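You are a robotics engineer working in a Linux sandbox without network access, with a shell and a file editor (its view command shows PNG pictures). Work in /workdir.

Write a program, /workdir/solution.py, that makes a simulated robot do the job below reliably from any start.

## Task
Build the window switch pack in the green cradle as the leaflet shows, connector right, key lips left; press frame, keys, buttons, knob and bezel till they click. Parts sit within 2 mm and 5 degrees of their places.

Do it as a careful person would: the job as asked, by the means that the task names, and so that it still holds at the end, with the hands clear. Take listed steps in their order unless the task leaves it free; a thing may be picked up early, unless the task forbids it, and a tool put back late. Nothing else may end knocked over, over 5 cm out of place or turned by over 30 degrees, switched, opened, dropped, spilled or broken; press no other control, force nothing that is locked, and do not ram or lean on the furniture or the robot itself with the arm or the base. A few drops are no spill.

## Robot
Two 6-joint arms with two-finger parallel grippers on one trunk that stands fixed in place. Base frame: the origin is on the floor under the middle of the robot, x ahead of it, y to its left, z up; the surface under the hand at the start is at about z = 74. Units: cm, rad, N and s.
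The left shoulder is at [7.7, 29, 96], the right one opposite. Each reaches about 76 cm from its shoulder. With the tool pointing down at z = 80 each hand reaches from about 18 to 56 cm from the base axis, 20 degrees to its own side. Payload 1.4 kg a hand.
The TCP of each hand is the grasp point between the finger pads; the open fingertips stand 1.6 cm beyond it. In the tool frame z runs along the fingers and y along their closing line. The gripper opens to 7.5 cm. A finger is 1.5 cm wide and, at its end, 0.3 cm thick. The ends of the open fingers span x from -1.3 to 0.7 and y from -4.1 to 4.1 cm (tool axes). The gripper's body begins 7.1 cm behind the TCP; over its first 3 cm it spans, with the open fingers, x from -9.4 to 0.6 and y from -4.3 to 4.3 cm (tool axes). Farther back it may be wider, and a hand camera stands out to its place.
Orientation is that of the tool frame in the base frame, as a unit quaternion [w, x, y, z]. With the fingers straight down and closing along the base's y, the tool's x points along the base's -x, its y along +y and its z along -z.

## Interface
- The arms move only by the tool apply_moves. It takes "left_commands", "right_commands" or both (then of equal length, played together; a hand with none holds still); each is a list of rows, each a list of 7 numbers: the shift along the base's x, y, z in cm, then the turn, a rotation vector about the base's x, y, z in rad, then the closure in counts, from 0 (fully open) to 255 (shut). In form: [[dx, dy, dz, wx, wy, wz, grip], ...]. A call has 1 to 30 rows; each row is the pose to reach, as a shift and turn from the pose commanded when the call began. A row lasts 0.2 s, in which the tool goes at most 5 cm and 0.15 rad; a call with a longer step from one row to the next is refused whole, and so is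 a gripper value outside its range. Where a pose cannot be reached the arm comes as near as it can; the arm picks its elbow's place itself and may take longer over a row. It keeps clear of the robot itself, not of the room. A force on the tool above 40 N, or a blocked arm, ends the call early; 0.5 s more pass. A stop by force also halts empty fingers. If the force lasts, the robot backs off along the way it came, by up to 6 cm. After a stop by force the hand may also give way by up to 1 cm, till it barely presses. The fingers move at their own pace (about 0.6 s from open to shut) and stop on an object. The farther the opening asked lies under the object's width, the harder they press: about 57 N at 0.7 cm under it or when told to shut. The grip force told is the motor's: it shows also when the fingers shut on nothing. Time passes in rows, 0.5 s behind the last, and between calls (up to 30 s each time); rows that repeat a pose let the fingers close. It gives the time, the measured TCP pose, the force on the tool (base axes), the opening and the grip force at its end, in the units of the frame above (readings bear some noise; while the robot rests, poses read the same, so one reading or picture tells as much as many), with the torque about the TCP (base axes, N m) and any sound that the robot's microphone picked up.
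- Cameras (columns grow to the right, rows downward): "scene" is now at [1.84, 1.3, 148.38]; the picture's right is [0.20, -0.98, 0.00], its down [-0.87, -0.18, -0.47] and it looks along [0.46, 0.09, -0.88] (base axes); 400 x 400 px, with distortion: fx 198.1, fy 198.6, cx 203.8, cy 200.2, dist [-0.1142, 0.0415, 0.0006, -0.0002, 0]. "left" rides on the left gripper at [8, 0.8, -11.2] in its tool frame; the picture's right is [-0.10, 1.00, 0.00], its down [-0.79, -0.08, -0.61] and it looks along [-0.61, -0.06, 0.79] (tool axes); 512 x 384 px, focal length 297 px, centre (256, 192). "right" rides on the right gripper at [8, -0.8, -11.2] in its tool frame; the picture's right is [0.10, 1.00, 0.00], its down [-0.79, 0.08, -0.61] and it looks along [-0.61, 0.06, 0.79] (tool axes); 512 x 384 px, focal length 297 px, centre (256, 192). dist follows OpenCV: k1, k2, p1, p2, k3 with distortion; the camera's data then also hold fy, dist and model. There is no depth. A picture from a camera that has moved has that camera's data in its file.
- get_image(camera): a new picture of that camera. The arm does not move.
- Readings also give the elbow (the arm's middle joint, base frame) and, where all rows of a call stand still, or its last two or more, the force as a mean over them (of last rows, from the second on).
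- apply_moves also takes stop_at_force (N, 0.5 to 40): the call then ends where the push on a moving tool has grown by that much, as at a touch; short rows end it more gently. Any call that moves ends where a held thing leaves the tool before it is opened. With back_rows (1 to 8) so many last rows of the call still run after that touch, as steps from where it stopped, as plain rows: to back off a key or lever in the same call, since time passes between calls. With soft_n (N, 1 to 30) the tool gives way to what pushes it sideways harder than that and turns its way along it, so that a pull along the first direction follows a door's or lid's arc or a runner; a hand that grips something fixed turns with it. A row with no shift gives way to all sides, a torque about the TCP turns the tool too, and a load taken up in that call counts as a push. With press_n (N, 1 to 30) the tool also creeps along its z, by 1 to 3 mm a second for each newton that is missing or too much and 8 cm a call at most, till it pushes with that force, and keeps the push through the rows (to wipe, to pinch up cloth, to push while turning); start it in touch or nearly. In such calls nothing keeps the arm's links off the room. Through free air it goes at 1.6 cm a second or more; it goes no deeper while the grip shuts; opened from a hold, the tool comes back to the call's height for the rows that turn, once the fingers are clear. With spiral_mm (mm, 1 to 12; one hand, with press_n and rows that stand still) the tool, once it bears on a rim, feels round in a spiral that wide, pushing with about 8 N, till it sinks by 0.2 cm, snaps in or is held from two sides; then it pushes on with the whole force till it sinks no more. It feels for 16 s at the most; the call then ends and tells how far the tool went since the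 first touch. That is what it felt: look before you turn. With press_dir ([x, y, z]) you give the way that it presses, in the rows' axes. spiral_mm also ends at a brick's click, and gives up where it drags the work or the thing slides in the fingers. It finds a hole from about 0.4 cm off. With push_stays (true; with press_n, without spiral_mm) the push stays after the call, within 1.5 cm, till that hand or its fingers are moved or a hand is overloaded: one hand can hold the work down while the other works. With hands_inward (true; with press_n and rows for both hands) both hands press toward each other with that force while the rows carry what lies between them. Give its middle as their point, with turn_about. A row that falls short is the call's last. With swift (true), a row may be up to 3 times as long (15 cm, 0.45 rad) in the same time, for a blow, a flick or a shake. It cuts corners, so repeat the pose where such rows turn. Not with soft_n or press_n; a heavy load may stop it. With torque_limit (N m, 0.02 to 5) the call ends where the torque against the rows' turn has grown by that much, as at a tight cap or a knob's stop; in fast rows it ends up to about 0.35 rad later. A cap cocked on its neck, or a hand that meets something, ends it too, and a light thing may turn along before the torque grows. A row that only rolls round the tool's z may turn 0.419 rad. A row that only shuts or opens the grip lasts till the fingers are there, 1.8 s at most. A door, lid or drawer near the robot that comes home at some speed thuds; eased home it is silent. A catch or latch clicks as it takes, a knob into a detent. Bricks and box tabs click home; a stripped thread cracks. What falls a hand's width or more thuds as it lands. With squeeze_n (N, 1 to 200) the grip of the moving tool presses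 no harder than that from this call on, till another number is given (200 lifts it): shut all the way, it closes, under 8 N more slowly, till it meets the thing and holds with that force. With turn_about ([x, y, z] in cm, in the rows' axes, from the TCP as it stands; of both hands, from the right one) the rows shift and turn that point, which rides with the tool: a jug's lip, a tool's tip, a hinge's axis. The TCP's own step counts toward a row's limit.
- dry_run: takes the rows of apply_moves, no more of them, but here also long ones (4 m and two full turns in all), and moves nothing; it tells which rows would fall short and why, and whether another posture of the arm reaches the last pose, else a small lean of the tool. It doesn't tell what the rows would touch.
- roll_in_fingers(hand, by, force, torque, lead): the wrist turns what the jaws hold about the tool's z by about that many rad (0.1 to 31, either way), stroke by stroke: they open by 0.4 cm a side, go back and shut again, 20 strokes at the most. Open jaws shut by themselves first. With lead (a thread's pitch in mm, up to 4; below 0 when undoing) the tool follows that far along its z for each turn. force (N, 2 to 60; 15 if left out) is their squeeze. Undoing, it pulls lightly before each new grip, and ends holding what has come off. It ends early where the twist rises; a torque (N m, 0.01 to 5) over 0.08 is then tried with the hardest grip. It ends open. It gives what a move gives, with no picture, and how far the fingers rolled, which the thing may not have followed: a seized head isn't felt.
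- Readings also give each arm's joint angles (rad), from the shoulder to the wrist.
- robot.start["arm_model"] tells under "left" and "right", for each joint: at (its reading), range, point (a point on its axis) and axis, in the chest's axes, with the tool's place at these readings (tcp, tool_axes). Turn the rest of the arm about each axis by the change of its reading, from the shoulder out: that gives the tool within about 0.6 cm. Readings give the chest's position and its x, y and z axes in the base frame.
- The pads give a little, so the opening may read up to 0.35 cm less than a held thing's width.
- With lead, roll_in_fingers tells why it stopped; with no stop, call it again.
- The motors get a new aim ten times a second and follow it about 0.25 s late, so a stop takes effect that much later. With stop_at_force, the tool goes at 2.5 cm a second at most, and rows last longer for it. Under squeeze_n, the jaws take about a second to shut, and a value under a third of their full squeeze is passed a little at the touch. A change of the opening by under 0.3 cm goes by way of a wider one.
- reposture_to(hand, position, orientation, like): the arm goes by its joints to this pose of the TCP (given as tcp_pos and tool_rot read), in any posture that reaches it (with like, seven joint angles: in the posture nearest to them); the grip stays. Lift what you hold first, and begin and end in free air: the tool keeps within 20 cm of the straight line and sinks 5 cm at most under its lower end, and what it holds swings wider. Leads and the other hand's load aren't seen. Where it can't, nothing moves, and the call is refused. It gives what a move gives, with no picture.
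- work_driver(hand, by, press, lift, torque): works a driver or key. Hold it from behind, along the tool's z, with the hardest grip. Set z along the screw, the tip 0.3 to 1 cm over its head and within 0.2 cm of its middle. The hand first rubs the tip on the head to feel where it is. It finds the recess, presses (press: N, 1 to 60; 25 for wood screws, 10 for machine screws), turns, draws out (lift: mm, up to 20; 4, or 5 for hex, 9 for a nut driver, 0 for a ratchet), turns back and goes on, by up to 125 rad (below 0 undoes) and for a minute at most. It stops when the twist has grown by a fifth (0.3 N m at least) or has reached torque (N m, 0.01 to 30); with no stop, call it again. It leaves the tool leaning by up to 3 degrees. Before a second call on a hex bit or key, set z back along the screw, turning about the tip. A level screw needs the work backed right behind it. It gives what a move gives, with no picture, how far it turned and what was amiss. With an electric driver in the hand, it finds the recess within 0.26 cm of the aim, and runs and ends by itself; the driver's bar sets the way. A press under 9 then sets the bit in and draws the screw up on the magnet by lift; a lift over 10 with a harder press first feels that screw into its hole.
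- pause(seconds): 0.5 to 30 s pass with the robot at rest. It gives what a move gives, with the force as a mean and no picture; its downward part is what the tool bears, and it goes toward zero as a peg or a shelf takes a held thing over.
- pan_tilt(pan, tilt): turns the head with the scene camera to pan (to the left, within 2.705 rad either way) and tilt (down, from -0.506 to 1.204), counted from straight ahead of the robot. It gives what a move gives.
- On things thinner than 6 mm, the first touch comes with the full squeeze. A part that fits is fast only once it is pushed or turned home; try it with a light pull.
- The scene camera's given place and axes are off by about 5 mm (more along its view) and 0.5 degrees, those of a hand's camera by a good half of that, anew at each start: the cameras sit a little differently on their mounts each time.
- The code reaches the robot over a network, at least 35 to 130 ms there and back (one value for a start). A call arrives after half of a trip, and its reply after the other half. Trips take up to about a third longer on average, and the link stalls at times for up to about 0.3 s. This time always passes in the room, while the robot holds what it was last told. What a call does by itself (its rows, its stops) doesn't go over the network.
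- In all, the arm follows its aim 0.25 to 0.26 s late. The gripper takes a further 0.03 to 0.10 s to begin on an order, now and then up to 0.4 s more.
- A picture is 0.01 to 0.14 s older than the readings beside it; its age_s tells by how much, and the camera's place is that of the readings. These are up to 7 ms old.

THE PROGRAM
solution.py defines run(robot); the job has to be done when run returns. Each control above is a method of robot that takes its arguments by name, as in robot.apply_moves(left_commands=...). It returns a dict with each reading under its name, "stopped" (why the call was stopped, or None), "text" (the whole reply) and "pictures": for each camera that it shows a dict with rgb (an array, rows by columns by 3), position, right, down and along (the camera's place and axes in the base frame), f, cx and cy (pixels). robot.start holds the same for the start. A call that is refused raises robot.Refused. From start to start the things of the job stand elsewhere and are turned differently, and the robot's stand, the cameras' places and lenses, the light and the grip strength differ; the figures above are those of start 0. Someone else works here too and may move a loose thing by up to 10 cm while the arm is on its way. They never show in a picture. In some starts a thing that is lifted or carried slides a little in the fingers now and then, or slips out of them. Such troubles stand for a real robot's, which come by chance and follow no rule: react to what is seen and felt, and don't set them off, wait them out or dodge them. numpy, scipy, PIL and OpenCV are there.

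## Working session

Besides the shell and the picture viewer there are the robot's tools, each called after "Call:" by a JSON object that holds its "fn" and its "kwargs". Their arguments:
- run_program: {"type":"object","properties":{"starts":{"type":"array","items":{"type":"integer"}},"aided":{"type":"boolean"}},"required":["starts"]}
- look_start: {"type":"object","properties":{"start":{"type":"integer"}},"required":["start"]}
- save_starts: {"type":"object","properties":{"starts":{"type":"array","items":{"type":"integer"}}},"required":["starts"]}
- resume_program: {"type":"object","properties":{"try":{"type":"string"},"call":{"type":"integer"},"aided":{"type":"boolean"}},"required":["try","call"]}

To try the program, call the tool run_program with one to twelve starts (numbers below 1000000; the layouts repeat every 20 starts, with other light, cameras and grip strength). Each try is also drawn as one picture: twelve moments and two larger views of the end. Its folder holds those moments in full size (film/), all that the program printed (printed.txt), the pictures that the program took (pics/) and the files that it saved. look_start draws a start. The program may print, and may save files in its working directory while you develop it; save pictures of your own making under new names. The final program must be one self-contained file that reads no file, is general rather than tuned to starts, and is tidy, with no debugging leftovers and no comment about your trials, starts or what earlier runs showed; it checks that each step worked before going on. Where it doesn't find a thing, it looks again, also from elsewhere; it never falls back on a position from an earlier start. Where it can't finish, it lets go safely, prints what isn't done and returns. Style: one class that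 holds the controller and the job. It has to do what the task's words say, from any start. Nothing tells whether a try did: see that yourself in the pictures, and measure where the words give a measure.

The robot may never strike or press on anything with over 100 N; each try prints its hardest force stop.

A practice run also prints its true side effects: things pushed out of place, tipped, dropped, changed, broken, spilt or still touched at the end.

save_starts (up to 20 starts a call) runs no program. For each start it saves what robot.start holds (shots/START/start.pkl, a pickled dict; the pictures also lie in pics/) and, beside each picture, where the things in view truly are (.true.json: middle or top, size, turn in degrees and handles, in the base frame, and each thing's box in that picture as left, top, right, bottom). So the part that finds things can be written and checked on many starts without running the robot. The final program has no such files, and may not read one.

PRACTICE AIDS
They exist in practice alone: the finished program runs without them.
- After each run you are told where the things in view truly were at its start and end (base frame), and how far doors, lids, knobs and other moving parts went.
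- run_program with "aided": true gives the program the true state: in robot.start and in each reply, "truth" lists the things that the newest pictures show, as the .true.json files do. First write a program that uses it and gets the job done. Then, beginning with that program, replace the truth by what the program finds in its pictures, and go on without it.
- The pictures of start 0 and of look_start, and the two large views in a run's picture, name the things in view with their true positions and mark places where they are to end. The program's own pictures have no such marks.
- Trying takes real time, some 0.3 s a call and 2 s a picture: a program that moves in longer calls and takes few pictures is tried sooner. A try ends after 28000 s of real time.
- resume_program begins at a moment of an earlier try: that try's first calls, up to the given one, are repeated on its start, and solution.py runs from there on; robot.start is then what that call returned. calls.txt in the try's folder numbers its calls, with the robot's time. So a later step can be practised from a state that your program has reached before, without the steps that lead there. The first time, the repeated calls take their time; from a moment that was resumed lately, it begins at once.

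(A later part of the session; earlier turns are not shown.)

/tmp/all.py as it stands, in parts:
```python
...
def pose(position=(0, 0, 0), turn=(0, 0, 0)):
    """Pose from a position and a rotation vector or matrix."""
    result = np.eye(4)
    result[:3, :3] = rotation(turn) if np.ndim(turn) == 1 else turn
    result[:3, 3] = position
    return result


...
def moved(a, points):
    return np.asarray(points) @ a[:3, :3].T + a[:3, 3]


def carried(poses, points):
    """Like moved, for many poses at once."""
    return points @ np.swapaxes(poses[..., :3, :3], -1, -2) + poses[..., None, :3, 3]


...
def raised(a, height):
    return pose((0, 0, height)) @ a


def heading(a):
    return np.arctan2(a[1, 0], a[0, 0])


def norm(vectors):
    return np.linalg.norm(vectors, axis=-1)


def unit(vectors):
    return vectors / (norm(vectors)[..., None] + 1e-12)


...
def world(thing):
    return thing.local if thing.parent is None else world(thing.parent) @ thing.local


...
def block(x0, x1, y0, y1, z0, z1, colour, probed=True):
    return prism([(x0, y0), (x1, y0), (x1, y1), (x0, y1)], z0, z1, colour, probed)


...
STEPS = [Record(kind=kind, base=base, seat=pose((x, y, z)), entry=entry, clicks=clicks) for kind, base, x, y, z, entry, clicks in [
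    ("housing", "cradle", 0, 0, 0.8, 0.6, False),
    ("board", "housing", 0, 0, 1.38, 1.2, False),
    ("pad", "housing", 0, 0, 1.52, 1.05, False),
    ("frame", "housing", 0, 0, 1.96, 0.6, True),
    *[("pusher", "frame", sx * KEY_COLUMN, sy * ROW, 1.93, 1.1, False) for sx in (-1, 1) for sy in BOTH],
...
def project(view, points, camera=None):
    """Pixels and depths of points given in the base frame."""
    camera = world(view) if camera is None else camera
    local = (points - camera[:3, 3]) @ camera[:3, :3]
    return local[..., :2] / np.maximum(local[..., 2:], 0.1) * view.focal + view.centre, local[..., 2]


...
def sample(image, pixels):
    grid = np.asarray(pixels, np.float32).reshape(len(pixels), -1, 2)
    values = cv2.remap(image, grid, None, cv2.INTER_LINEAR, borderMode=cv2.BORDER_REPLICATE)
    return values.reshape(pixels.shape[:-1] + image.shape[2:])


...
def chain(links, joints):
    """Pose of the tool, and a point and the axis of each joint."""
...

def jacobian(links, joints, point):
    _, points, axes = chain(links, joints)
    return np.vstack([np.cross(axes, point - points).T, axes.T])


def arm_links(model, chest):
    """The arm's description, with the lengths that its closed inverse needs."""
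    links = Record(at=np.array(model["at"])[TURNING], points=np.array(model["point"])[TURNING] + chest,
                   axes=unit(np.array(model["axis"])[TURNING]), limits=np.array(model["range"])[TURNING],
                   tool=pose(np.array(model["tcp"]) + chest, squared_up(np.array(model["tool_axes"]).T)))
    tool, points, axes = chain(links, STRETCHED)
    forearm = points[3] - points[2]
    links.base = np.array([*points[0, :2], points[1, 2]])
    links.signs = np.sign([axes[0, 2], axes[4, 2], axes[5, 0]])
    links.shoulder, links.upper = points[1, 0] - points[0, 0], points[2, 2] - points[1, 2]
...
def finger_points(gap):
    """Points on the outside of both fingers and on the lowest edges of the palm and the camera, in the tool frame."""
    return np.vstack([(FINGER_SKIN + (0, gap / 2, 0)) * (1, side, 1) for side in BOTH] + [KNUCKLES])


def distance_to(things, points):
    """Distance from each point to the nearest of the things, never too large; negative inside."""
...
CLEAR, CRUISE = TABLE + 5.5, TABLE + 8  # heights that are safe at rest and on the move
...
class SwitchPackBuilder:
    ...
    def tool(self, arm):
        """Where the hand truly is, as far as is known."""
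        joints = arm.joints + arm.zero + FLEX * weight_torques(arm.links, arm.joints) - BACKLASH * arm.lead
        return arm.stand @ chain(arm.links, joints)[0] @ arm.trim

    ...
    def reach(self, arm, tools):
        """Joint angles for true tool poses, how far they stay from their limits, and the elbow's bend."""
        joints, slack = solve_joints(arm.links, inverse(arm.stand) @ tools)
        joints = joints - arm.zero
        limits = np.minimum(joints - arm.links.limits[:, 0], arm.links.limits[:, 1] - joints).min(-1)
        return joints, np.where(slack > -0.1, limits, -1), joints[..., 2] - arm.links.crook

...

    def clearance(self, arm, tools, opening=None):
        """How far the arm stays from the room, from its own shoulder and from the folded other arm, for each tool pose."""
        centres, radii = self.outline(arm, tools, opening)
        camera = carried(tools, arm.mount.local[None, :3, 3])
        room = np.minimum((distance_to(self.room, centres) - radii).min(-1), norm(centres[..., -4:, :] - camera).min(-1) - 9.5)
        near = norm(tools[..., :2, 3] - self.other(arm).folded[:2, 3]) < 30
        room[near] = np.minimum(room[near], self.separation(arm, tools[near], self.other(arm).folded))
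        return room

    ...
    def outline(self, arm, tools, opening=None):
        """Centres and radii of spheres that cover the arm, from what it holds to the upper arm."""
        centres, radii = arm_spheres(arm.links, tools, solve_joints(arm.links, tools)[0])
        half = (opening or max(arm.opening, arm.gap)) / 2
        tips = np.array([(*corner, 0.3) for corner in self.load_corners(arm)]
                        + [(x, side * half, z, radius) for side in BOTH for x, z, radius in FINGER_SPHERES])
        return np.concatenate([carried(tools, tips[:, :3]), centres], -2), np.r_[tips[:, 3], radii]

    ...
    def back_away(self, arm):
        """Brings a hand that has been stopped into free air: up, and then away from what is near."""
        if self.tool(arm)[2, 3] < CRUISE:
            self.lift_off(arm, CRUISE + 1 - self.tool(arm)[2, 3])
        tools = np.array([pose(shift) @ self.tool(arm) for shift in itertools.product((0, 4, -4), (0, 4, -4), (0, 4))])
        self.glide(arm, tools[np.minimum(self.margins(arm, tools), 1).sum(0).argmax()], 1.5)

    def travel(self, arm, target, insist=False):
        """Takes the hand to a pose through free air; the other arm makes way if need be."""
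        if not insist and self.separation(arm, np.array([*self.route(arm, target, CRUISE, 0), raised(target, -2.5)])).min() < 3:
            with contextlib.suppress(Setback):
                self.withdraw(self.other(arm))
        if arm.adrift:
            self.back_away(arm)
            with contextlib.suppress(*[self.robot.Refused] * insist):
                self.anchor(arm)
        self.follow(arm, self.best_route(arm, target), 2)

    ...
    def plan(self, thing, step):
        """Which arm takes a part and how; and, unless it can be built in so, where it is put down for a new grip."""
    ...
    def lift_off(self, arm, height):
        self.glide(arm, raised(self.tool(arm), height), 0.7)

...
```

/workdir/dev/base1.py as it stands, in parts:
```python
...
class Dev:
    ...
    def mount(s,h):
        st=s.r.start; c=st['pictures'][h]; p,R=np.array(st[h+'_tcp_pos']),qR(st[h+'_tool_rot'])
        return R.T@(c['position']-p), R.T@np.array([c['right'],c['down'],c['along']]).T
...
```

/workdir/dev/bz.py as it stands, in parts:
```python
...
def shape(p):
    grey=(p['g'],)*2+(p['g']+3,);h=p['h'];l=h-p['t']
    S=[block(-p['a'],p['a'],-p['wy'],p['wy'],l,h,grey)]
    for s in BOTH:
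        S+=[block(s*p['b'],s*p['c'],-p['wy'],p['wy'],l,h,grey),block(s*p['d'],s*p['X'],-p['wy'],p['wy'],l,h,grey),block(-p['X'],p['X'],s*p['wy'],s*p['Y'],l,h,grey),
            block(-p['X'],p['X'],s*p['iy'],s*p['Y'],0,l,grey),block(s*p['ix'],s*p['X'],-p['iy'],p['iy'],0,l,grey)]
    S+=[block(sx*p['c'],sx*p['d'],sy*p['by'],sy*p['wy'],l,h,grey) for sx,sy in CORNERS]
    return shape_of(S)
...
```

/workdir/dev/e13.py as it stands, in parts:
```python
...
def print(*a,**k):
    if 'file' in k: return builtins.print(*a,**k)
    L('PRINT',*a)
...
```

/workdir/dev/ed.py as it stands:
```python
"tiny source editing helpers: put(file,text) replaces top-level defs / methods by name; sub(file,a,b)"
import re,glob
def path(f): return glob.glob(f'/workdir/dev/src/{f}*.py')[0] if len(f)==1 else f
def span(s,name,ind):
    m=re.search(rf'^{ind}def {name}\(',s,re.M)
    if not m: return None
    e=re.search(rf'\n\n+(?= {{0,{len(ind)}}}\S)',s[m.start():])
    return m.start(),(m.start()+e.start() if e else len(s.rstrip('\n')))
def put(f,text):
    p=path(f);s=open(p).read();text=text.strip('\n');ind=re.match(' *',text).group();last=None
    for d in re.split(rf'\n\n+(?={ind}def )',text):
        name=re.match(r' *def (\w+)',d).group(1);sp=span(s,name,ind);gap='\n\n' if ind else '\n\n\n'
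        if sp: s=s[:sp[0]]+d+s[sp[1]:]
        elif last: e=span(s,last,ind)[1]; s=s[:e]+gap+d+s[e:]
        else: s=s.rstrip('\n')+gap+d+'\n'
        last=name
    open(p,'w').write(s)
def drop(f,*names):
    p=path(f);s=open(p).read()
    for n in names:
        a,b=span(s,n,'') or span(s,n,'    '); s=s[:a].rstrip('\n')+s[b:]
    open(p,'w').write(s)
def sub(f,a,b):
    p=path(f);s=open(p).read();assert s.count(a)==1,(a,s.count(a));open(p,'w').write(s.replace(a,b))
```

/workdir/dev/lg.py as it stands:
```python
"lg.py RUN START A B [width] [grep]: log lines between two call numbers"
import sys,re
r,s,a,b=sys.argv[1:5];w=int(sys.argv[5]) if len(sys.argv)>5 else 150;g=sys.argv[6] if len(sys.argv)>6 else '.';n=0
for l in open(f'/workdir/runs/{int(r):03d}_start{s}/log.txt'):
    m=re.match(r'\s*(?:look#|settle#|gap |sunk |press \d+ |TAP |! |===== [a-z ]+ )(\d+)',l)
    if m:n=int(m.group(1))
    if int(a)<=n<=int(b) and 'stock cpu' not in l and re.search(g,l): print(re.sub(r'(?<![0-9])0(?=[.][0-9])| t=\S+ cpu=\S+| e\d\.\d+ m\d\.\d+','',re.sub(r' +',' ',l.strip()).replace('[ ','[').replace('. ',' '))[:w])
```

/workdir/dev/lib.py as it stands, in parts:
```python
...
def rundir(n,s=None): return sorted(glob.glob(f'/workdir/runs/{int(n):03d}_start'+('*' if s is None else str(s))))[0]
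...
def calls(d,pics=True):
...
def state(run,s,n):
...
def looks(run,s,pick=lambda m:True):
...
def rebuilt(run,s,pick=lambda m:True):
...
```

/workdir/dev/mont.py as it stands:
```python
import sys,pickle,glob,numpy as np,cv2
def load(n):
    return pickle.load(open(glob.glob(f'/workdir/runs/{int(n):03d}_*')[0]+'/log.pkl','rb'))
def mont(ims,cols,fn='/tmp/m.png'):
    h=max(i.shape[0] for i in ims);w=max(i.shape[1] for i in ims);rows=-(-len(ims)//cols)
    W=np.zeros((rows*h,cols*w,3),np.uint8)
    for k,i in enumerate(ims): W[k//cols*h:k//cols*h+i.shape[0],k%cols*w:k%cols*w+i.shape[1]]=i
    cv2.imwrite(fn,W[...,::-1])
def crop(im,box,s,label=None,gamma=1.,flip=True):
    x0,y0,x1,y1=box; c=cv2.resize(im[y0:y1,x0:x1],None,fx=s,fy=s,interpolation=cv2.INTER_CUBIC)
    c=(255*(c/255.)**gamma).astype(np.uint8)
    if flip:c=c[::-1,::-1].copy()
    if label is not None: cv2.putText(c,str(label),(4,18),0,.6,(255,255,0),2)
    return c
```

```bash
cd /workdir/dev && python3 lg.py 24 27 25 66 200; grep -n "^5[01]\b" ../runs/024_start27/calls.txt | cut -c1-400; echo; python3 lg.py 24 40 443 530 170 | grep -v settle
```

```text
look#25 l[-.2 .3 .4 .1 0 -0 ] *cra.94
+ new knob@[13 -19.1 0 ]93/0 s.94x45
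===== housing 25 87.1
view [-18 -1.] left
look#28 l[-.2 1.4 .3 .2 0 -.2]
+ new housing@[-18 8.4 -0 ]176/0 s.99x198
+ new board@[-20.8 -0 1.3]0/1 s.80x232
+ new pusher@[-30.1 -1 0 ]87/0 s.92x44
plan housing@[-18 8.4 -0 ]176/0 s.99x198 ('left', 40, 5.2, True)
look#30 l[-.4 -.3 -.4 0 0 -0 ] *hou.97
settle#31 [-.7 -.1 -1.5] .1
settle#32 [-.8 .1 -1.5] .2
gap 33 1.52 1.62 [0 .2 -.5 -0 0 -0 ]
look#34 l[-.2 -.2 .5 0 -0 -.1] *hou.95 held[.4 .5 -.5 1.6 -.4 .8]
look#37 l[.4 -.3 -.4 .2 -.1 .1] *hou.68 held[.5 1.2 .4 .3 -.4 .6]
look#41 l[-.6 .8 .5 0 -0 -0 ] boa.53 *hou.96
plan housing@[2.4 -19.2 -0 ]-180/0 s.96x197 ('right', -10, 2.1, False)
look#44 r[.2 -.5 -.3 0 -.3 -0 ] *hou.94
settle#45 [-.2 .2 .3] .2
settle#46 [-1.3 -.6 -.8] .5
gap 47 4.9 5.0 [0 0 -.8 0 -.2 0 ]
look#48 r[.1 -.6 -0 .1 -.2 -.1] *hou.83 held[1.1 0 1 -.4 .5 -.1]
! 51 apply_moves {'stopped': 'stopped in row 12 (right hand): the held thing left the tool; the commanded pose is now the measured one'}
PRINT Trying again: the right arm stopped short: stopped in row 12 (right hand): the held thing left the tool; the commanded pose is now the measured one.
look#54 l[.1 -0 -0 -0 -0 -0 ] r[-.6 -.8 -.8 .1 -0 -.1] *cra.76 *hou.23
seat [0 0 0 0 0 0.] .23 ([53.1, -9.1, 77.3], -60.0, 90, [74.8, 79.8])
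PRINT Trying again: the housing is not home.
plan housing@[0 0 .8]0/0 s.23x111 ('right', 35, 2.7, False)
look#60 r[-2 .5 -.4 0 -0 -0 ] boa.54 *hou.20
view [4 1.] right
look#63 r[-1.2 .2 1.4 -.1 -.2 -.1]
+ new black key@[2.6 -4.9 0 ]53/0 s.75x26
view [-2 -5.] right
look#65 r[-.6 -0 .2 -.1 .1 -0 ] res.42 bla.17
- lost black key@[2.6 -4.9 0 ]53/0 s.17x48
view [0 -5.] right
50:50 143.5 s apply_moves
51:51 146.5 s apply_moves

===== red button 443 827.6
plan red button@[-.9 -14 -0 ]127/1 s.00x0 ('left', 11, 1.2, False)
look#446 l[-.7 -.1 -.4 .2 .2 -0 ] *red.99
gap 450 1.31 1.4 [-0 -1.7 1.3 -.7 0 0 ]
look#451 l[-0 -.4 -.7 .3 .4 -0 ] *red1.00 blu.42 held[-0 .7 1.7 .4 .1 .1]
! 454 apply_moves {'stopped': 'stopped in row 1 (left hand): the held thing left the tool; the commanded pose is now the measured one'}
PRINT Trying again: the left arm stopped short: stopped in row 1 (left hand): the held thing left the tool; the commanded pose is now the measured one.
view [3 -9.] left
look#460 l[.2 -1.5 .8 .4 -.2 0 ]
+ new red button@[-11 -4.7 0 ]145/0 s.92x32
plan red button@[-11 -4.7 0 ]145/0 s.92x32 ('left', 0, .9, False)
look#463 l[.1 -.8 -.6 -.2 -.1 0 ] *red.81
gap 466 1.31 1.4 [-0 -1.1 -.4 -.2 0 0 ]
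look#467 l[-.5 -.4 -.5 -.1 .3 -.1] *red1.00 held[-0 .6 1 1.9 0 .1]
look#475 l[.2 -1.3 -.3 .2 .2 .1] r[-.1 .1 -.1 -0 -0 0 ] *cra.92 *fra.81 sil.53 *red1.00 held[-.1 .3 .7 .3 -.2 0 ]
look#479 l[.6 -1.3 .1 .2 .3 .1] r[-.2 .3 -.1 -0 -0 -.1] *cra.92 *fra.81 sil.58 *red.84 held[-0 0 -0 .1 -0 -0 ]
look#483 l[.2 -1.7 .1 .2 .2 0 ] r[-.4 .3 -.2 -0 -0 -0 ] *cra.92 *fra.82 sil.59 *red.85 held[-0 0 .1 .1 -0 -0 ]
look#489 l[.2 -1.4 0 .1 .2 0 ] r[-.3 .4 -.1 -.1 -0 -.1] *cra.92 *fra.82 *red.84 held[0 -0 -0 .1 -0 -0 ]
look#493 l[.2 -1.6 .1 .1 .3 .1] r[-.2 .4 -.1 -.1 -0 -.1] *cra.92 *fra.81 sil.58 *red.81 held[0 -.1 -0 -0 -0 -0 ]
look#499 l[0 -1.8 .3 .2 .2 0 ] r[-.4 .4 -.1 -.1 -0 -.1] *cra.91 *fra.80 *red.85 held[-0 .1 .1 .1 -0 -0 ]
look#504 l[0 -1.5 .2 .1 .1 0 ] r[-.3 .3 -.1 -.1 -0 -.1] *cra.92 *fra.80 sil.55 *red.83 held[0 0 -0 .1 -0 -0 ]
sunk 505 [.9 -.5 6.2 0 .3 -.9]
press 1 507 [1.6 .2 6.3]
press 5 509 [2.2 .5 6.7]
look#512 l[.5 -1.5 -.5 .1 .2 -0 ] r[-.6 .3 .3 -.1 0 -.1] *cra.91 *fra.84 sil.57 *red1.00 held[0 .1 .2 -.2 -.2 -.1]
look#516 l[.2 -1.4 .3 .1 .2 0 ] r[-.5 .4 .3 -.1 0 -.1] *cra.90 *fra.81 sil.58 *red.84 held[0 -.1 -.1 0 -0 -0 ]
look#522 l[.4 -1.4 .1 .1 0 -.1] r[-.7 .2 .3 -.1 .1 -.1] *cra.90 *fra.81 *red.83 held[0 -.1 -.2 0 -0 -0 ]
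look#528 l[.2 -1.6 .4 .1 .1 0 ] r[-.8 .2 .3 -.1 .1 -.1] *cra.91 *fra.82 sil.56 *red.80 held[-0 1.2 1.9 .3 -0 -.1]
```

```bash
cd /workdir/dev && S=300 python3 show.py 24 40 446:red:2 460:red:2 463:red:2 475::3 && cp /tmp/m.png /tmp/m1.png && S=500 python3 show.py 24 27 54:cradle:14 60:cradle:14 && python3 - <<'EOF'
from lib import *
a,b=cv2.imread('/tmp/m1.png'),cv2.imread('/tmp/m.png');cv2.imwrite('/tmp/m.png',np.vstack([a,b]))
for s,N,k in((27,range(49,58),'housing'),(40,range(451,464),'red')):
  for c in calls(rundir(24,s),False):
    if c[0]!='mark' and c[2].get('n') in N:
        o=c[2];print(o['n'],c[0],o.get('right_tcp_pos' if s==27 else 'left_tcp_pos'),o.get('right_finger_gap' if s==27 else 'left_finger_gap'),o.get('heard'),[(t['centre'],t['yaw'],t['tilt']) for t in o.get('truth') or [] if k in t['name']])
EOF
```

```text
Traceback (most recent call last):
  File "<stdin>", line 2, in <module>
ValueError: all the input array dimensions except for the concatenation axis must match exactly, but along dimension 1, the array at index 0 has size 1500 and the array at index 1 has size 1000
```

View /tmp/m.png

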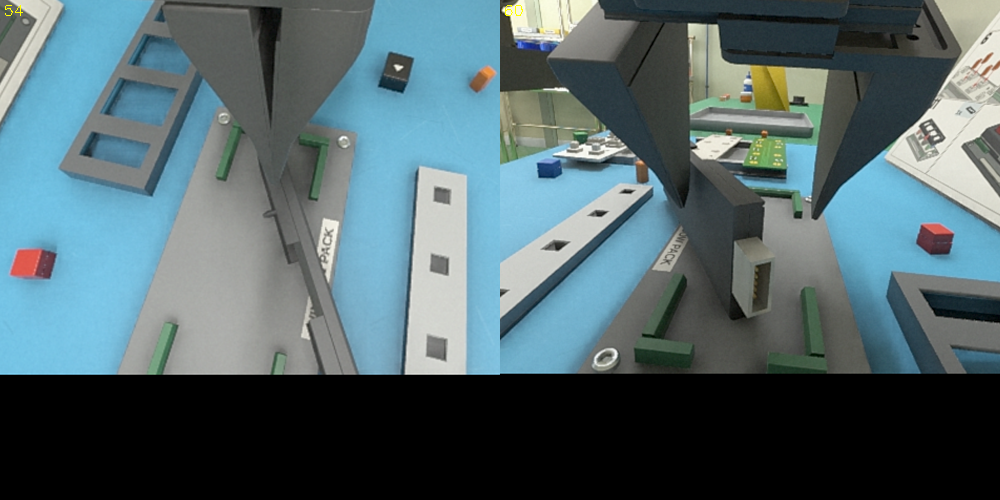

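```bash
cd /workdir/dev && python3 - <<'EOF'
from lib import *
for s,N,k in((27,range(49,56),'housing'),(40,range(451,464),'red')):
  for c in calls(rundir(24,s),False):
    if c[0]!='mark' and c[2].get('n') in N:
        o=c[2];print(o['n'],c[0],o.get('time'),o.get('right_tcp_pos' if s==27 else 'left_tcp_pos'),o.get('right_finger_gap' if s==27 else 'left_finger_gap'),o.get('heard'),[(t['centre'],t['yaw'],t['tilt']) for t in o.get('truth') or [] if k in t['name']])
EOF
```

```text
49 apply_moves 138.8 [36.25, -8.31, 77.44] 4.9 None [([36.9, -11.0, 76.2], 90.0, 1)]
50 apply_moves 143.5 [47.99, -10.32, 85.02] 4.9 None [([46.5, -10.4, 83.7], -12.0, 8)]
51 apply_moves 146.5 [55.12, -11.68, 84.07] 0.0 None [([53.1, -9.1, 77.3], -60.0, 90)]
52 pause 147.6 [54.84, -11.73, 84.05] 0.0 None [([53.1, -9.1, 77.3], -60.0, 90)]
53 get_image None None None None [([53.1, -9.1, 77.3], -60.0, 90)]
54 get_image None None None None [([53.1, -9.1, 77.3], -60.0, 90)]
55 pause 149.3 [54.85, -11.72, 84.06] 0.0 None [([53.1, -9.1, 77.3], -60.0, 90)]
451 get_image None None None None [([39.2, -1.0, 74.9], 80.0, 1)]
452 apply_moves 845.7 [39.13, -1.04, 77.96] 1.31 None [([39.2, -1.1, 76.6], 80.0, 1)]
453 apply_moves 849.5 [42.87, 6.05, 84.3] 0.0 None [([38.7, 12.6, 74.7], -77.0, 90)]
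454 apply_moves 850.2 [42.87, 6.03, 84.22] 0.0 None [([38.7, 12.6, 74.7], -77.0, 90)]
455 pause 851.2 [42.87, 6.03, 84.21] 0.0 None [([38.7, 12.6, 74.7], -77.0, 90)]
456 get_image None None None None [([38.7, 12.6, 74.7], -77.0, 90)]
457 apply_moves 852.6 [42.9, 5.93, 84.41] 0.6 None [([38.7, 12.6, 74.7], -77.0, 90)]
458 reposture_to 853.3 [42.87, 5.92, 84.37] 0.6 None [([38.7, 12.6, 74.7], -77.0, 90)]
459 apply_moves 856.5 [41.8, -1.78, 93.89] 0.6 None [([38.7, 12.6, 74.7], -77.0, 90)]
460 get_image None None None None [([38.7, 12.6, 74.7], -77.0, 90)]
461 apply_moves 860.9 [39.95, 8.77, 87.25] 3.2 None [([38.7, 12.6, 74.7], -77.0, 90)]
462 apply_moves 864.5 [38.67, 12.71, 79.07] 3.2 None [([38.7, 12.6, 74.7], -77.0, 90)]
463 get_image None None None None [([38.7, 12.6, 74.7], -77.0, 90)]
```

View /tmp/m1.png

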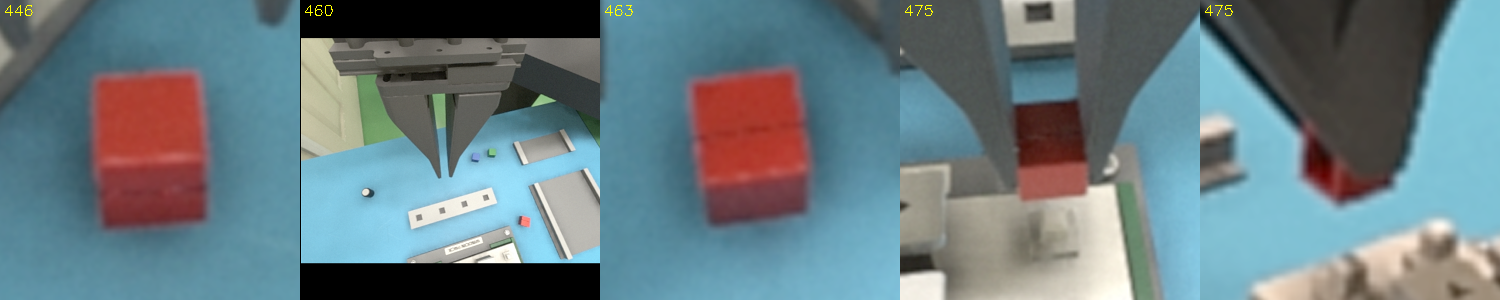

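```bash
cd /workdir/dev && python3 lg.py 24 28 621 640 330 | grep -v settle; cat oor.py | head -20; python3 oor.py 24 28 | head -8
```

```text
===== blue button 621 1102.4
plan blue button@[-20.8 -21.9 0 ]81/0 s.00x0 ('left', -20, 3.2, True)
look#624 l[-1.1 .3 -.5 0 -0 -0 ] *blu.06
view [-21 -19.] left
look#627 l[-.7 0 .7 -0 -.3 -.2]
view [-19 -3.] left
look#629 l[.3 .1 -.2 0 -.1 -.1]
view [-27 -23.] left
look#631 l[.4 -.3 -.3 -.1 .1 -.1]
+ new blue button@[-20.7 -21.9 0 ]82/0 s.98x32
plan blue button@[-20.7 -21.9 0 ]82/0 s.98x32 ('right', -20, 3.5, True)
look#634 r[-1 -1.1 -.3 .1 -.2 -.1] *blu.48
! 635 apply_moves {'right hand out of reach, approached as far as the arm can': "row 2 (row 2: the arm would meet the robot's body; short by .4 cm and .017 rad)"}
PRINT Trying again: the right arm stopped short: out of reach.
plan blue button@[-20.7 -21.9 0 ]82/0 s.48x22 ('left', -30, 4.2, True)
! 637 apply_moves {'right hand out of reach, approached as far as the arm can': "row 4 (row 4: the arm would meet the robot's body; short by .6 cm and .0 rad)"}
! 638 apply_moves {'left hand out of reach, approached as far as the arm can': 'row 7 (row 7: the arm would meet the other arm; short by .7 cm and .017 rad)', 'stops so far': 1, 'stopped': 'stopped in row 7 (left hand): the arm was blocked (arm near the other arm); the commanded pose is now the measured one'}
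PRINT Trying again: the left arm stopped short: stopped in row 7 (left hand): the arm was blocked (arm near the other arm); the commanded pose is now the measured one.
! 639 pause {'stops so far': 1}
! 640 apply_moves {'stops so far': 1}
"oor.py run starts: calls that fell short"
from lib import *
for s in sys.argv[2:]:
    C=[c for c in calls(rundir(sys.argv[1],s),False) if c[0]!='mark']
    class R: start=C[0][2]
    b=SwitchPackBuilder(R)
    for c in C[1:]:
        if c[0]=='get_image': continue
        old=[b.tool(a) for a in b.arms];b.note(c[2])
        for k,v in c[2].items():
            if 'out of reach' in k:
                i=int('right' in k[:6]);a=b.arms[i];T=b.tool(a);cs,r=b.outline(a,T);rows=c[1][a.name+'_commands']
                print(s,c[2]['n'],a.name[0],str(v)[-75:],'|',T[:3,3].round(),'goal',(old[i][:3,3]+rows[-1][:3]).round(),a.joints.round(1),'sep%.1f chest%.1f'%(b.separation(a,T),(distance_to(b.room,cs)-r).min()))
28 635 r (row 2: the arm would meet the robot's body; short by 0.4 cm and 0.017 rad) | [18.  9. 78.] goal [18.  9. 77.] [1.1 1.1 1.  1.3 1.4 0.5] sep11.0 chest-0.8
28 637 r 4 (row 4: the arm would meet the robot's body; short by 0.6 cm and 0.0 rad) | [18.  9. 79.] goal [19.  9. 84.] [1.1 1.1 1.  1.3 1.4 0.5] sep10.9 chest-0.9
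28 638 l  7 (row 7: the arm would meet the other arm; short by 0.7 cm and 0.017 rad) | [21. 28. 93.] goal [20.  7. 79.] [-0.2 -0.3  2.3  1.2  1.4  0.5] sep1.1 chest5.7
28 643 r (row 1: the arm would meet the robot's body; short by 0.9 cm and 0.017 rad) | [18.  9. 79.] goal [19.  9. 84.] [1.1 1.1 1.  1.3 1.4 0.5] sep10.8 chest-1.0
28 644 l  7 (row 7: the arm would meet the other arm; short by 1.9 cm and 0.035 rad) | [21. 23. 91.] goal [20.  7. 78.] [-0.  -0.2  2.3  1.1  1.3  0.7] sep-3.7 chest4.2
28 649 r (row 1: the arm would meet the robot's body; short by 2.0 cm and 0.035 rad) | [18.  9. 79.] goal [19.  9. 84.] [1.1 1.1 1.  1.3 1.4 0.5] sep10.8 chest-0.9
28 650 l  7 (row 7: the arm would meet the other arm; short by 1.7 cm and 0.035 rad) | [21. 23. 91.] goal [20.  7. 78.] [ 0.  -0.2  2.4  1.1  1.3  0.7] sep-3.9 chest4.1
28 655 r (row 1: the arm would meet the robot's body; short by 2.2 cm and 0.035 rad) | [18.  9. 79.] goal [19.  9. 84.] [1.1 1.1 1.  1.3 1.4 0.5] sep10.8 chest-0.9
```

```bash
cd /workdir/dev && cat > slips.py <<'EOF'
"all events where a held part left the fingers, from the truth"
from lib import *
for d in sorted(glob.glob('/workdir/runs/0*_start*')):
    if int(d.split('/')[-1][:3])<int(sys.argv[1]) or not os.path.exists(d+'/calls.pkl'): continue
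    C=[c for c in calls(d,False) if c[0]=='apply_moves']
    for a,b in zip(C,C[1:]):
        for h in('left','right'):
            k=h+'_commands'
            if k in a[1] and k in b[1] and a[1][k][-1][6]==255==b[1][k][-1][6] and a[2][h+'_finger_gap']>.5 and b[2][h+'_finger_gap']<a[2][h+'_finger_gap']-.5:
                p=np.array(a[2][h+'_tcp_pos']);T=a[2].get('truth') or []
                if not T: print(d[-11:],b[2]['n'],p,b[2][h+'_tcp_pos']);continue
                t=min(T,key=lambda t:norm(t['centre']-p));old=[u['centre'] for u in T]
                print(d[-11:],b[2]['n'],t['name'][-12:],p,np.array(b[2][h+'_tcp_pos']),[(u['centre'],u['tilt']) for u in b[2]['truth'] if u['name']==t['name'] and u['centre'] not in old])
EOF
python3 slips.py 13
```

```text
/017_start8 62 grey housing [41.12 26.86 76.9 ] [41.18 26.79 78.57] [([41.6, 29.7, 75.7], 7)]
/023_start3 440 k window key [50.25 -5.28 77.77] [37.79 -0.17 84.79] [([50.6, -4.4, 74.9], 0)]
024_start27 51 grey housing [ 47.99 -10.32  85.02] [ 55.12 -11.68  84.07] [([53.1, -9.1, 77.3], 90)]
024_start40 453  push button [39.13 -1.04 77.96] [42.87  6.05 84.3 ] [([38.7, 12.6, 74.7], 90)]
```

```bash
cd /workdir/dev && S=380 python3 show.py 24 28 624:blue:9 624:blue:2+ 634:blue:9 634:blue:2+; cat > t.py <<'EOF'
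from lib import *
for b,m,V in rebuilt(24,28,lambda m:m['n'] in(624,634)):
    a=b.arms[m['n']==634];T=b.tool(a);t=[t for t in b.things if t.kind=='blue button'][0]
    print(T,world(t)[:3,3],a.opening,chain(a.links,a.joints)[0][:3,3])
    for dz in(0,-1.5,-2.6):
        cs,r=b.outline(a,raised(T,dz));print((distance_to(b.room,cs)-r)[:14])
b=state(24,28,635);a=b.arms[1];T=b.tool(a);print(T,a.gap);P=moved(T,finger_points(a.gap));print(P[P[:,0].argsort()[:12]])
EOF
python3 t.py
```

```text
[[-0.77 -0.57 -0.28 19.1 ]
 [-0.54  0.82 -0.2   7.59]
 [ 0.35 -0.   -0.94 78.83]
 [ 0.    0.    0.    1.  ]] [18.81  7.37 74.  ] 3.2 [19.94  7.33 78.94]
[1.04 1.48 2.33 2.77 3.3  4.16 9.26 5.38 5.33 1.49 6.54 8.91 5.73 5.38]
[2.02 1.51 2.33 3.37 3.32 4.16 9.26 5.38 5.28 1.39 6.03 8.08 4.44 3.88]
[2.96 1.83 2.33 4.06 3.54 4.16 9.26 5.38 5.28 1.39 5.79 7.55 3.57 2.78]
[[-0.76 -0.59 -0.27 19.23]
 [-0.55  0.81 -0.2   7.32]
 [ 0.34 -0.   -0.94 78.58]
 [ 0.    0.    0.    1.  ]] [18.89  7.31 74.  ] 3.2 [18.39  9.22 78.43]
[1.25 1.55 2.37 2.99 3.43 4.26 9.31 5.3  5.41 1.42 6.43 8.74 5.54 5.12]
[2.29 1.62 2.37 3.65 3.48 4.26 9.31 5.3  5.38 1.37 5.95 7.92 4.28 3.62]
[3.24 2.01 2.37 4.35 3.74 4.26 9.31 5.3  5.38 1.37 5.74 7.4  3.43 2.52]
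[[-0.75 -0.61 -0.27 18.26]
 [-0.6   0.79 -0.14  8.99]
 [ 0.29  0.06 -0.95 77.6 ]
 [ 0.    0.    0.    1.  ]] 3.2
[[12.62  6.25 90.05]
 [13.23  5.46 89.99]
 [13.84  4.67 89.94]
 [14.45  3.88 89.88]
 [15.06  3.09 89.82]
 [16.2   9.85 76.36]
 [16.29  9.93 76.74]
 [16.35 10.05 77.13]
 [16.37  9.64 76.34]
 [16.43 10.19 77.61]
 [16.47  9.7  76.72]
 [16.54 10.39 78.28]]
```

View /tmp/m.png

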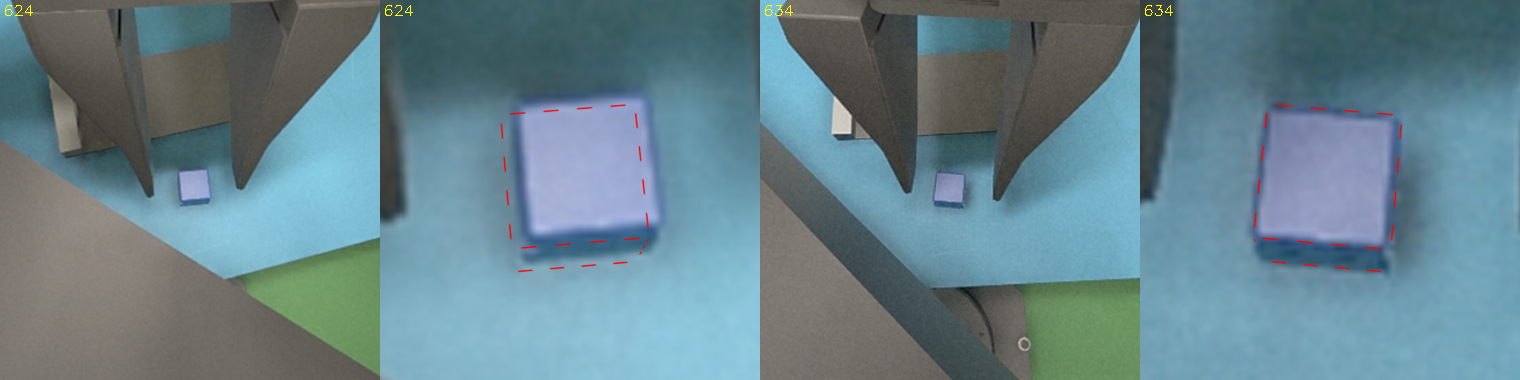

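```bash
cd /workdir/dev && for d in $(grep -l "out of reach" ../runs/0{1[3-9],2}*/log.txt); do r=$(echo $d | sed -E 's/.*runs\/0*([0-9]+)_start([0-9]+).*/\1 \2/'); echo -n "$r: "; python3 oor.py $r | head -1 | sed -E 's/.*the arm would//; s/short by.*\|//'; done
```

```text
15 0:  meet the other arm;  [24. 15. 87.] goal [26. 12. 78.] [ 0.7  0.3  2.   1.   1.6 -0. ] sep-2.3 chest4.1
15 10:  meet the other arm;  [ 54. -24.  82.] goal [ 56. -14.  77.] [ 0.1  1.   1.   1.1  1.3 -1. ] sep-0.2 chest5.7
16 0:  meet the other arm;  [32.  8. 83.] goal [31.  7. 75.] [1.  0.8 1.3 0.8 1.6 0.1] sep-1.6 chest5.7
16 1:  meet the other arm;  [ 27. -28.  82.] goal [ 26. -31.  77.] [ 1.2  1.   1.2  0.2  1.3 -0.2] sep-0.5 chest4.0
16 11: 16 13: 16 4:  meet the other arm;  [49. 14. 78.] goal [48. 14. 74.] [ 0.4  1.4  0.4  1.5  1.6 -0.4] sep-4.6 chest5.7
17 0:  meet the other arm;  [44. 27. 94.] goal [ 26.  31. 101.] [-0.1  0.5  1.4  1.3  1.4  1. ] sep-0.9 chest5.7
17 1:  meet the robot's body;  [20. 22. 94.] goal [19. 20. 92.] [ 0.5 -0.5  2.3  1.1  1.5 -0.1] sep34.3 chest5.7
17 8:  meet the other arm;  [47.  9. 79.] goal [48.  9. 83.] [ 0.6  0.9  1.4  0.9  1.6 -1.7] sep0.2 chest5.7
20 11:  meet the other arm;  [54. 18. 93.] goal [58. 17. 92.] [ 0.4  0.8  1.   1.2  1.9 -1.7] sep2.7 chest5.7
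23 10:  meet the other arm;  [ 37. -18.  82.] goal [ 40. -10.  83.] [1.2 1.  1.2 0.4 2.3 0.8] sep1.0 chest4.9
24 28:  meet the robot's body;  [18.  9. 78.] goal [18.  9. 77.] [1.1 1.1 1.  1.3 1.4 0.5] sep11.0 chest-0.8
```

```bash
cd /workdir/dev && cat > t.py <<'EOF'
from lib import *
# profile of the buttons' side faces, for the seam
Z=np.arange(0.05,1.45,.05);R=[]
for r,s in[(24,40),(24,23),(24,35),(24,41),(24,29),(24,33)]:
    for m,V,things,scene in looks(r,s,lambda m:len(m['cams'])==1 and m['n']>400):
        v=V[0]
        for t in things:
            if 'button' in t.kind and t.t['share']>.9 and not t.t['held'] and norm(world(t)[:3,3]-world(v)[:3,3])<21:
                for k in range(4):
                    T=world(t)@pose(turn=(0,0,k*np.pi/2))
                    if T[:3,0]@unit(world(v)[:3,3]-T[:3,3])>.45:
                        px=project(v,moved(T,np.array([[(0.7,y,z) for y in np.linspace(-.45,.45,9)] for z in Z])))[0]
                        if sample(v.usable,px).min()>.9: p=sample(v.image,px).sum(2).mean(1);R.append(p/np.median(p))
R=np.array(R);print(len(R));print(np.c_[Z,np.median(R,0),R.std(0)][6:24].T)
for m,V,things,scene in looks(24,40,lambda m:m['n']==463):
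    v=V[0];t=[t for t in things if t.kind=='red button'][0]
    for k in(0,1):
        T=world(t)@pose(turn=(0,0,k*np.pi/2));p=sample(v.image,project(v,moved(T,np.array([[(z-.735,y,1.47) for y in np.linspace(-.45,.45,9)] for z in Z])))[0]).sum(2).mean(1);print((p/np.median(p))[6:24])
EOF
python3 t.py
```

```text
33
[[0.35 0.4  0.45 0.5  0.55 0.6  0.65 0.7  0.75 0.8  0.85 0.9  0.95 1.   1.05 1.1  1.15 1.2 ]
 [0.86 0.89 0.91 0.94 0.96 0.98 1.   1.01 1.01 0.98 0.96 1.03 1.07 1.06 1.06 1.07 1.08 1.09]
 [0.1  0.09 0.05 0.03 0.02 0.02 0.02 0.03 0.03 0.07 0.1  0.08 0.05 0.05 0.05 0.05 0.05 0.05]]
[1.02 1.02 1.01 1.01 1.   1.   1.   0.99 0.99 0.99 1.   1.   0.99 0.99 0.99 0.99 0.99 0.99]
[1.   1.   1.   1.   0.99 0.99 0.99 0.99 0.96 0.9  0.93 0.98 1.01 1.01 1.02 1.03 1.05 1.06]
```

```bash
cd /workdir/dev && cat > t.py <<'EOF'
from ed import *
put('e','''
def jacobian(links, joints, point):
    _, points, axes = chain(links, joints)
    return np.vstack([np.cross(axes, point - points).T, axes.T])


def tool_poses(links, joints):
    """Like chain, for many sets of joint angles at once, but only the tool's poses."""
    place = np.eye(4)
    for point, axis, angle in zip(links.points, links.axes, np.moveaxis(joints - links.at, -1, 0)[..., None, None]):
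        twist = np.block([[np.cross(np.eye(3), axis), np.cross(point, axis)[:, None]], [np.zeros(4)]])
        place = place @ (np.eye(4) + np.sin(angle) * twist + (1 - np.cos(angle)) * twist @ twist)
    return place @ links.tool
''')
put('f','''
    def as_read(self, arm, tools):
        """The poses that the robot would read for true ones. It keeps clear of itself by these."""
        return tool_poses(arm.links, self.reach(arm, tools)[0])

    def clearance(self, arm, tools, opening=None):
        """How far the arm stays from the room, from its own shoulder and from the folded other arm, for each tool pose."""
        (centres, radii), (read, _) = (self.outline(arm, poses, opening) for poses in (tools, self.as_read(arm, tools)))
        distances = np.minimum(distance_to(self.room, centres), distance_to(self.room[:1], read) + 0.3)
        camera = carried(tools, arm.mount.local[None, :3, 3])
        room = np.minimum((distances - radii).min(-1), norm(centres[..., -4:, :] - camera).min(-1) - 9.5)
        near = norm(tools[..., :2, 3] - self.other(arm).folded[:2, 3]) < 30
        room[near] = np.minimum(room[near], self.separation(arm, tools[near], self.other(arm).folded))
        return room

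    def separation(self, arm, tools, other_tool=None):
        """How much farther than needed the arm stays from the other one, for each tool pose."""
        def between(own, others):
            (centres, radii), (other_centres, other_radii) = self.outline(arm, own), self.outline(other, others)
            distances = cdist(centres.reshape(-1, 3), other_centres) - 1.25 * other_radii
            return (distances.min(1).reshape(centres.shape[:-1]) - 1.25 * radii).min(-1)

        other = self.other(arm)
        other_tool = self.tool(other) if other_tool is None else other_tool
        return np.minimum(between(tools, other_tool) - 1, between(self.as_read(arm, tools), self.as_read(other, other_tool)) - 2)
''')
s=open(path('f')).read()
a,b=span(s,'as_read','    ');d=s[a:b];s=s[:a].rstrip('\n')+s[b:];s=s.replace('    def clearance',d+'\n\n    def clearance');open(path('f'),'w').write(s)
sub('f','''            self.lift_off(arm, CRUISE + 1 - self.tool(arm)[2, 3])
        tools''','''            with contextlib.suppress(Setback):
                self.lift_off(arm, CRUISE + 1 - self.tool(arm)[2, 3])
        tools''')
EOF
python3 t.py; cat > t.py <<'EOF'
from lib import *
for b,m,V in rebuilt(24,28,lambda m:m['n'] in(631,)):
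    t=[t for t in b.things if t.kind=='blue button'][0];st=Record(**vars(STEPS[-2]));st.base='cradle'
    a=b.arms[0];print(np.abs(tool_poses(a.links,a.joints)-chain(a.links,a.joints)[0]).max())
    for i in range(4):
        t0=time.time();p=b.plan(t,st);T=world(t)@p.grip;print(p.arm.name,-np.degrees(np.arcsin(T[2,0])),np.degrees(heading(T)),p.cost,p.rest is not None,time.time()-t0);b.failures.append((p.arm,T))
for r,s in((24,28),(24,30),(24,41)):
  S=[]
  for b,m,V in rebuilt(r,s,lambda m:len(m['cams'])==2 and m['n']%5==0):
    S.append(b.separation(b.arms[0],b.tool(b.arms[0])))
  print(np.sort(S)[:6])
EOF
python3 t.py
```

```text
Traceback (most recent call last):
  File "/workdir/dev/t.py", line 3, in <module>
    t=[t for t in b.things if t.kind=='blue button'][0];st=Record(**vars(STEPS[-2]));st.base='cradle'
      ~~~~~~~~~~~~~~~~~~~~~~~~~~~~~~~~~~~~~~~~~~~~~~^^^
IndexError: list index out of range
```

```bash
cd /workdir/dev && sed -i 's/in(631,)/in(634,)/' t.py && python3 t.py
```

```text
6.508571459562518e-12
left -19.977326683994164 -144.2127304094145 3.173608917691289 True 0.4644355773925781
left -29.977326676201503 -144.2131668401126 4.0887402756570275 True 0.40930747985839844
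right -19.977326683994164 -144.2127304094145 4.235476197782039 True 0.4093306064605713
left -19.977326683994164 -144.2127304094145 4.794140470794424 True 0.40756916999816895
[2.05 2.14 2.28 2.48 2.93 3.33]
[0.89 0.91 1.24 1.27 1.28 1.35]
[1.22 1.59 1.7  1.86 1.87 1.89]
```

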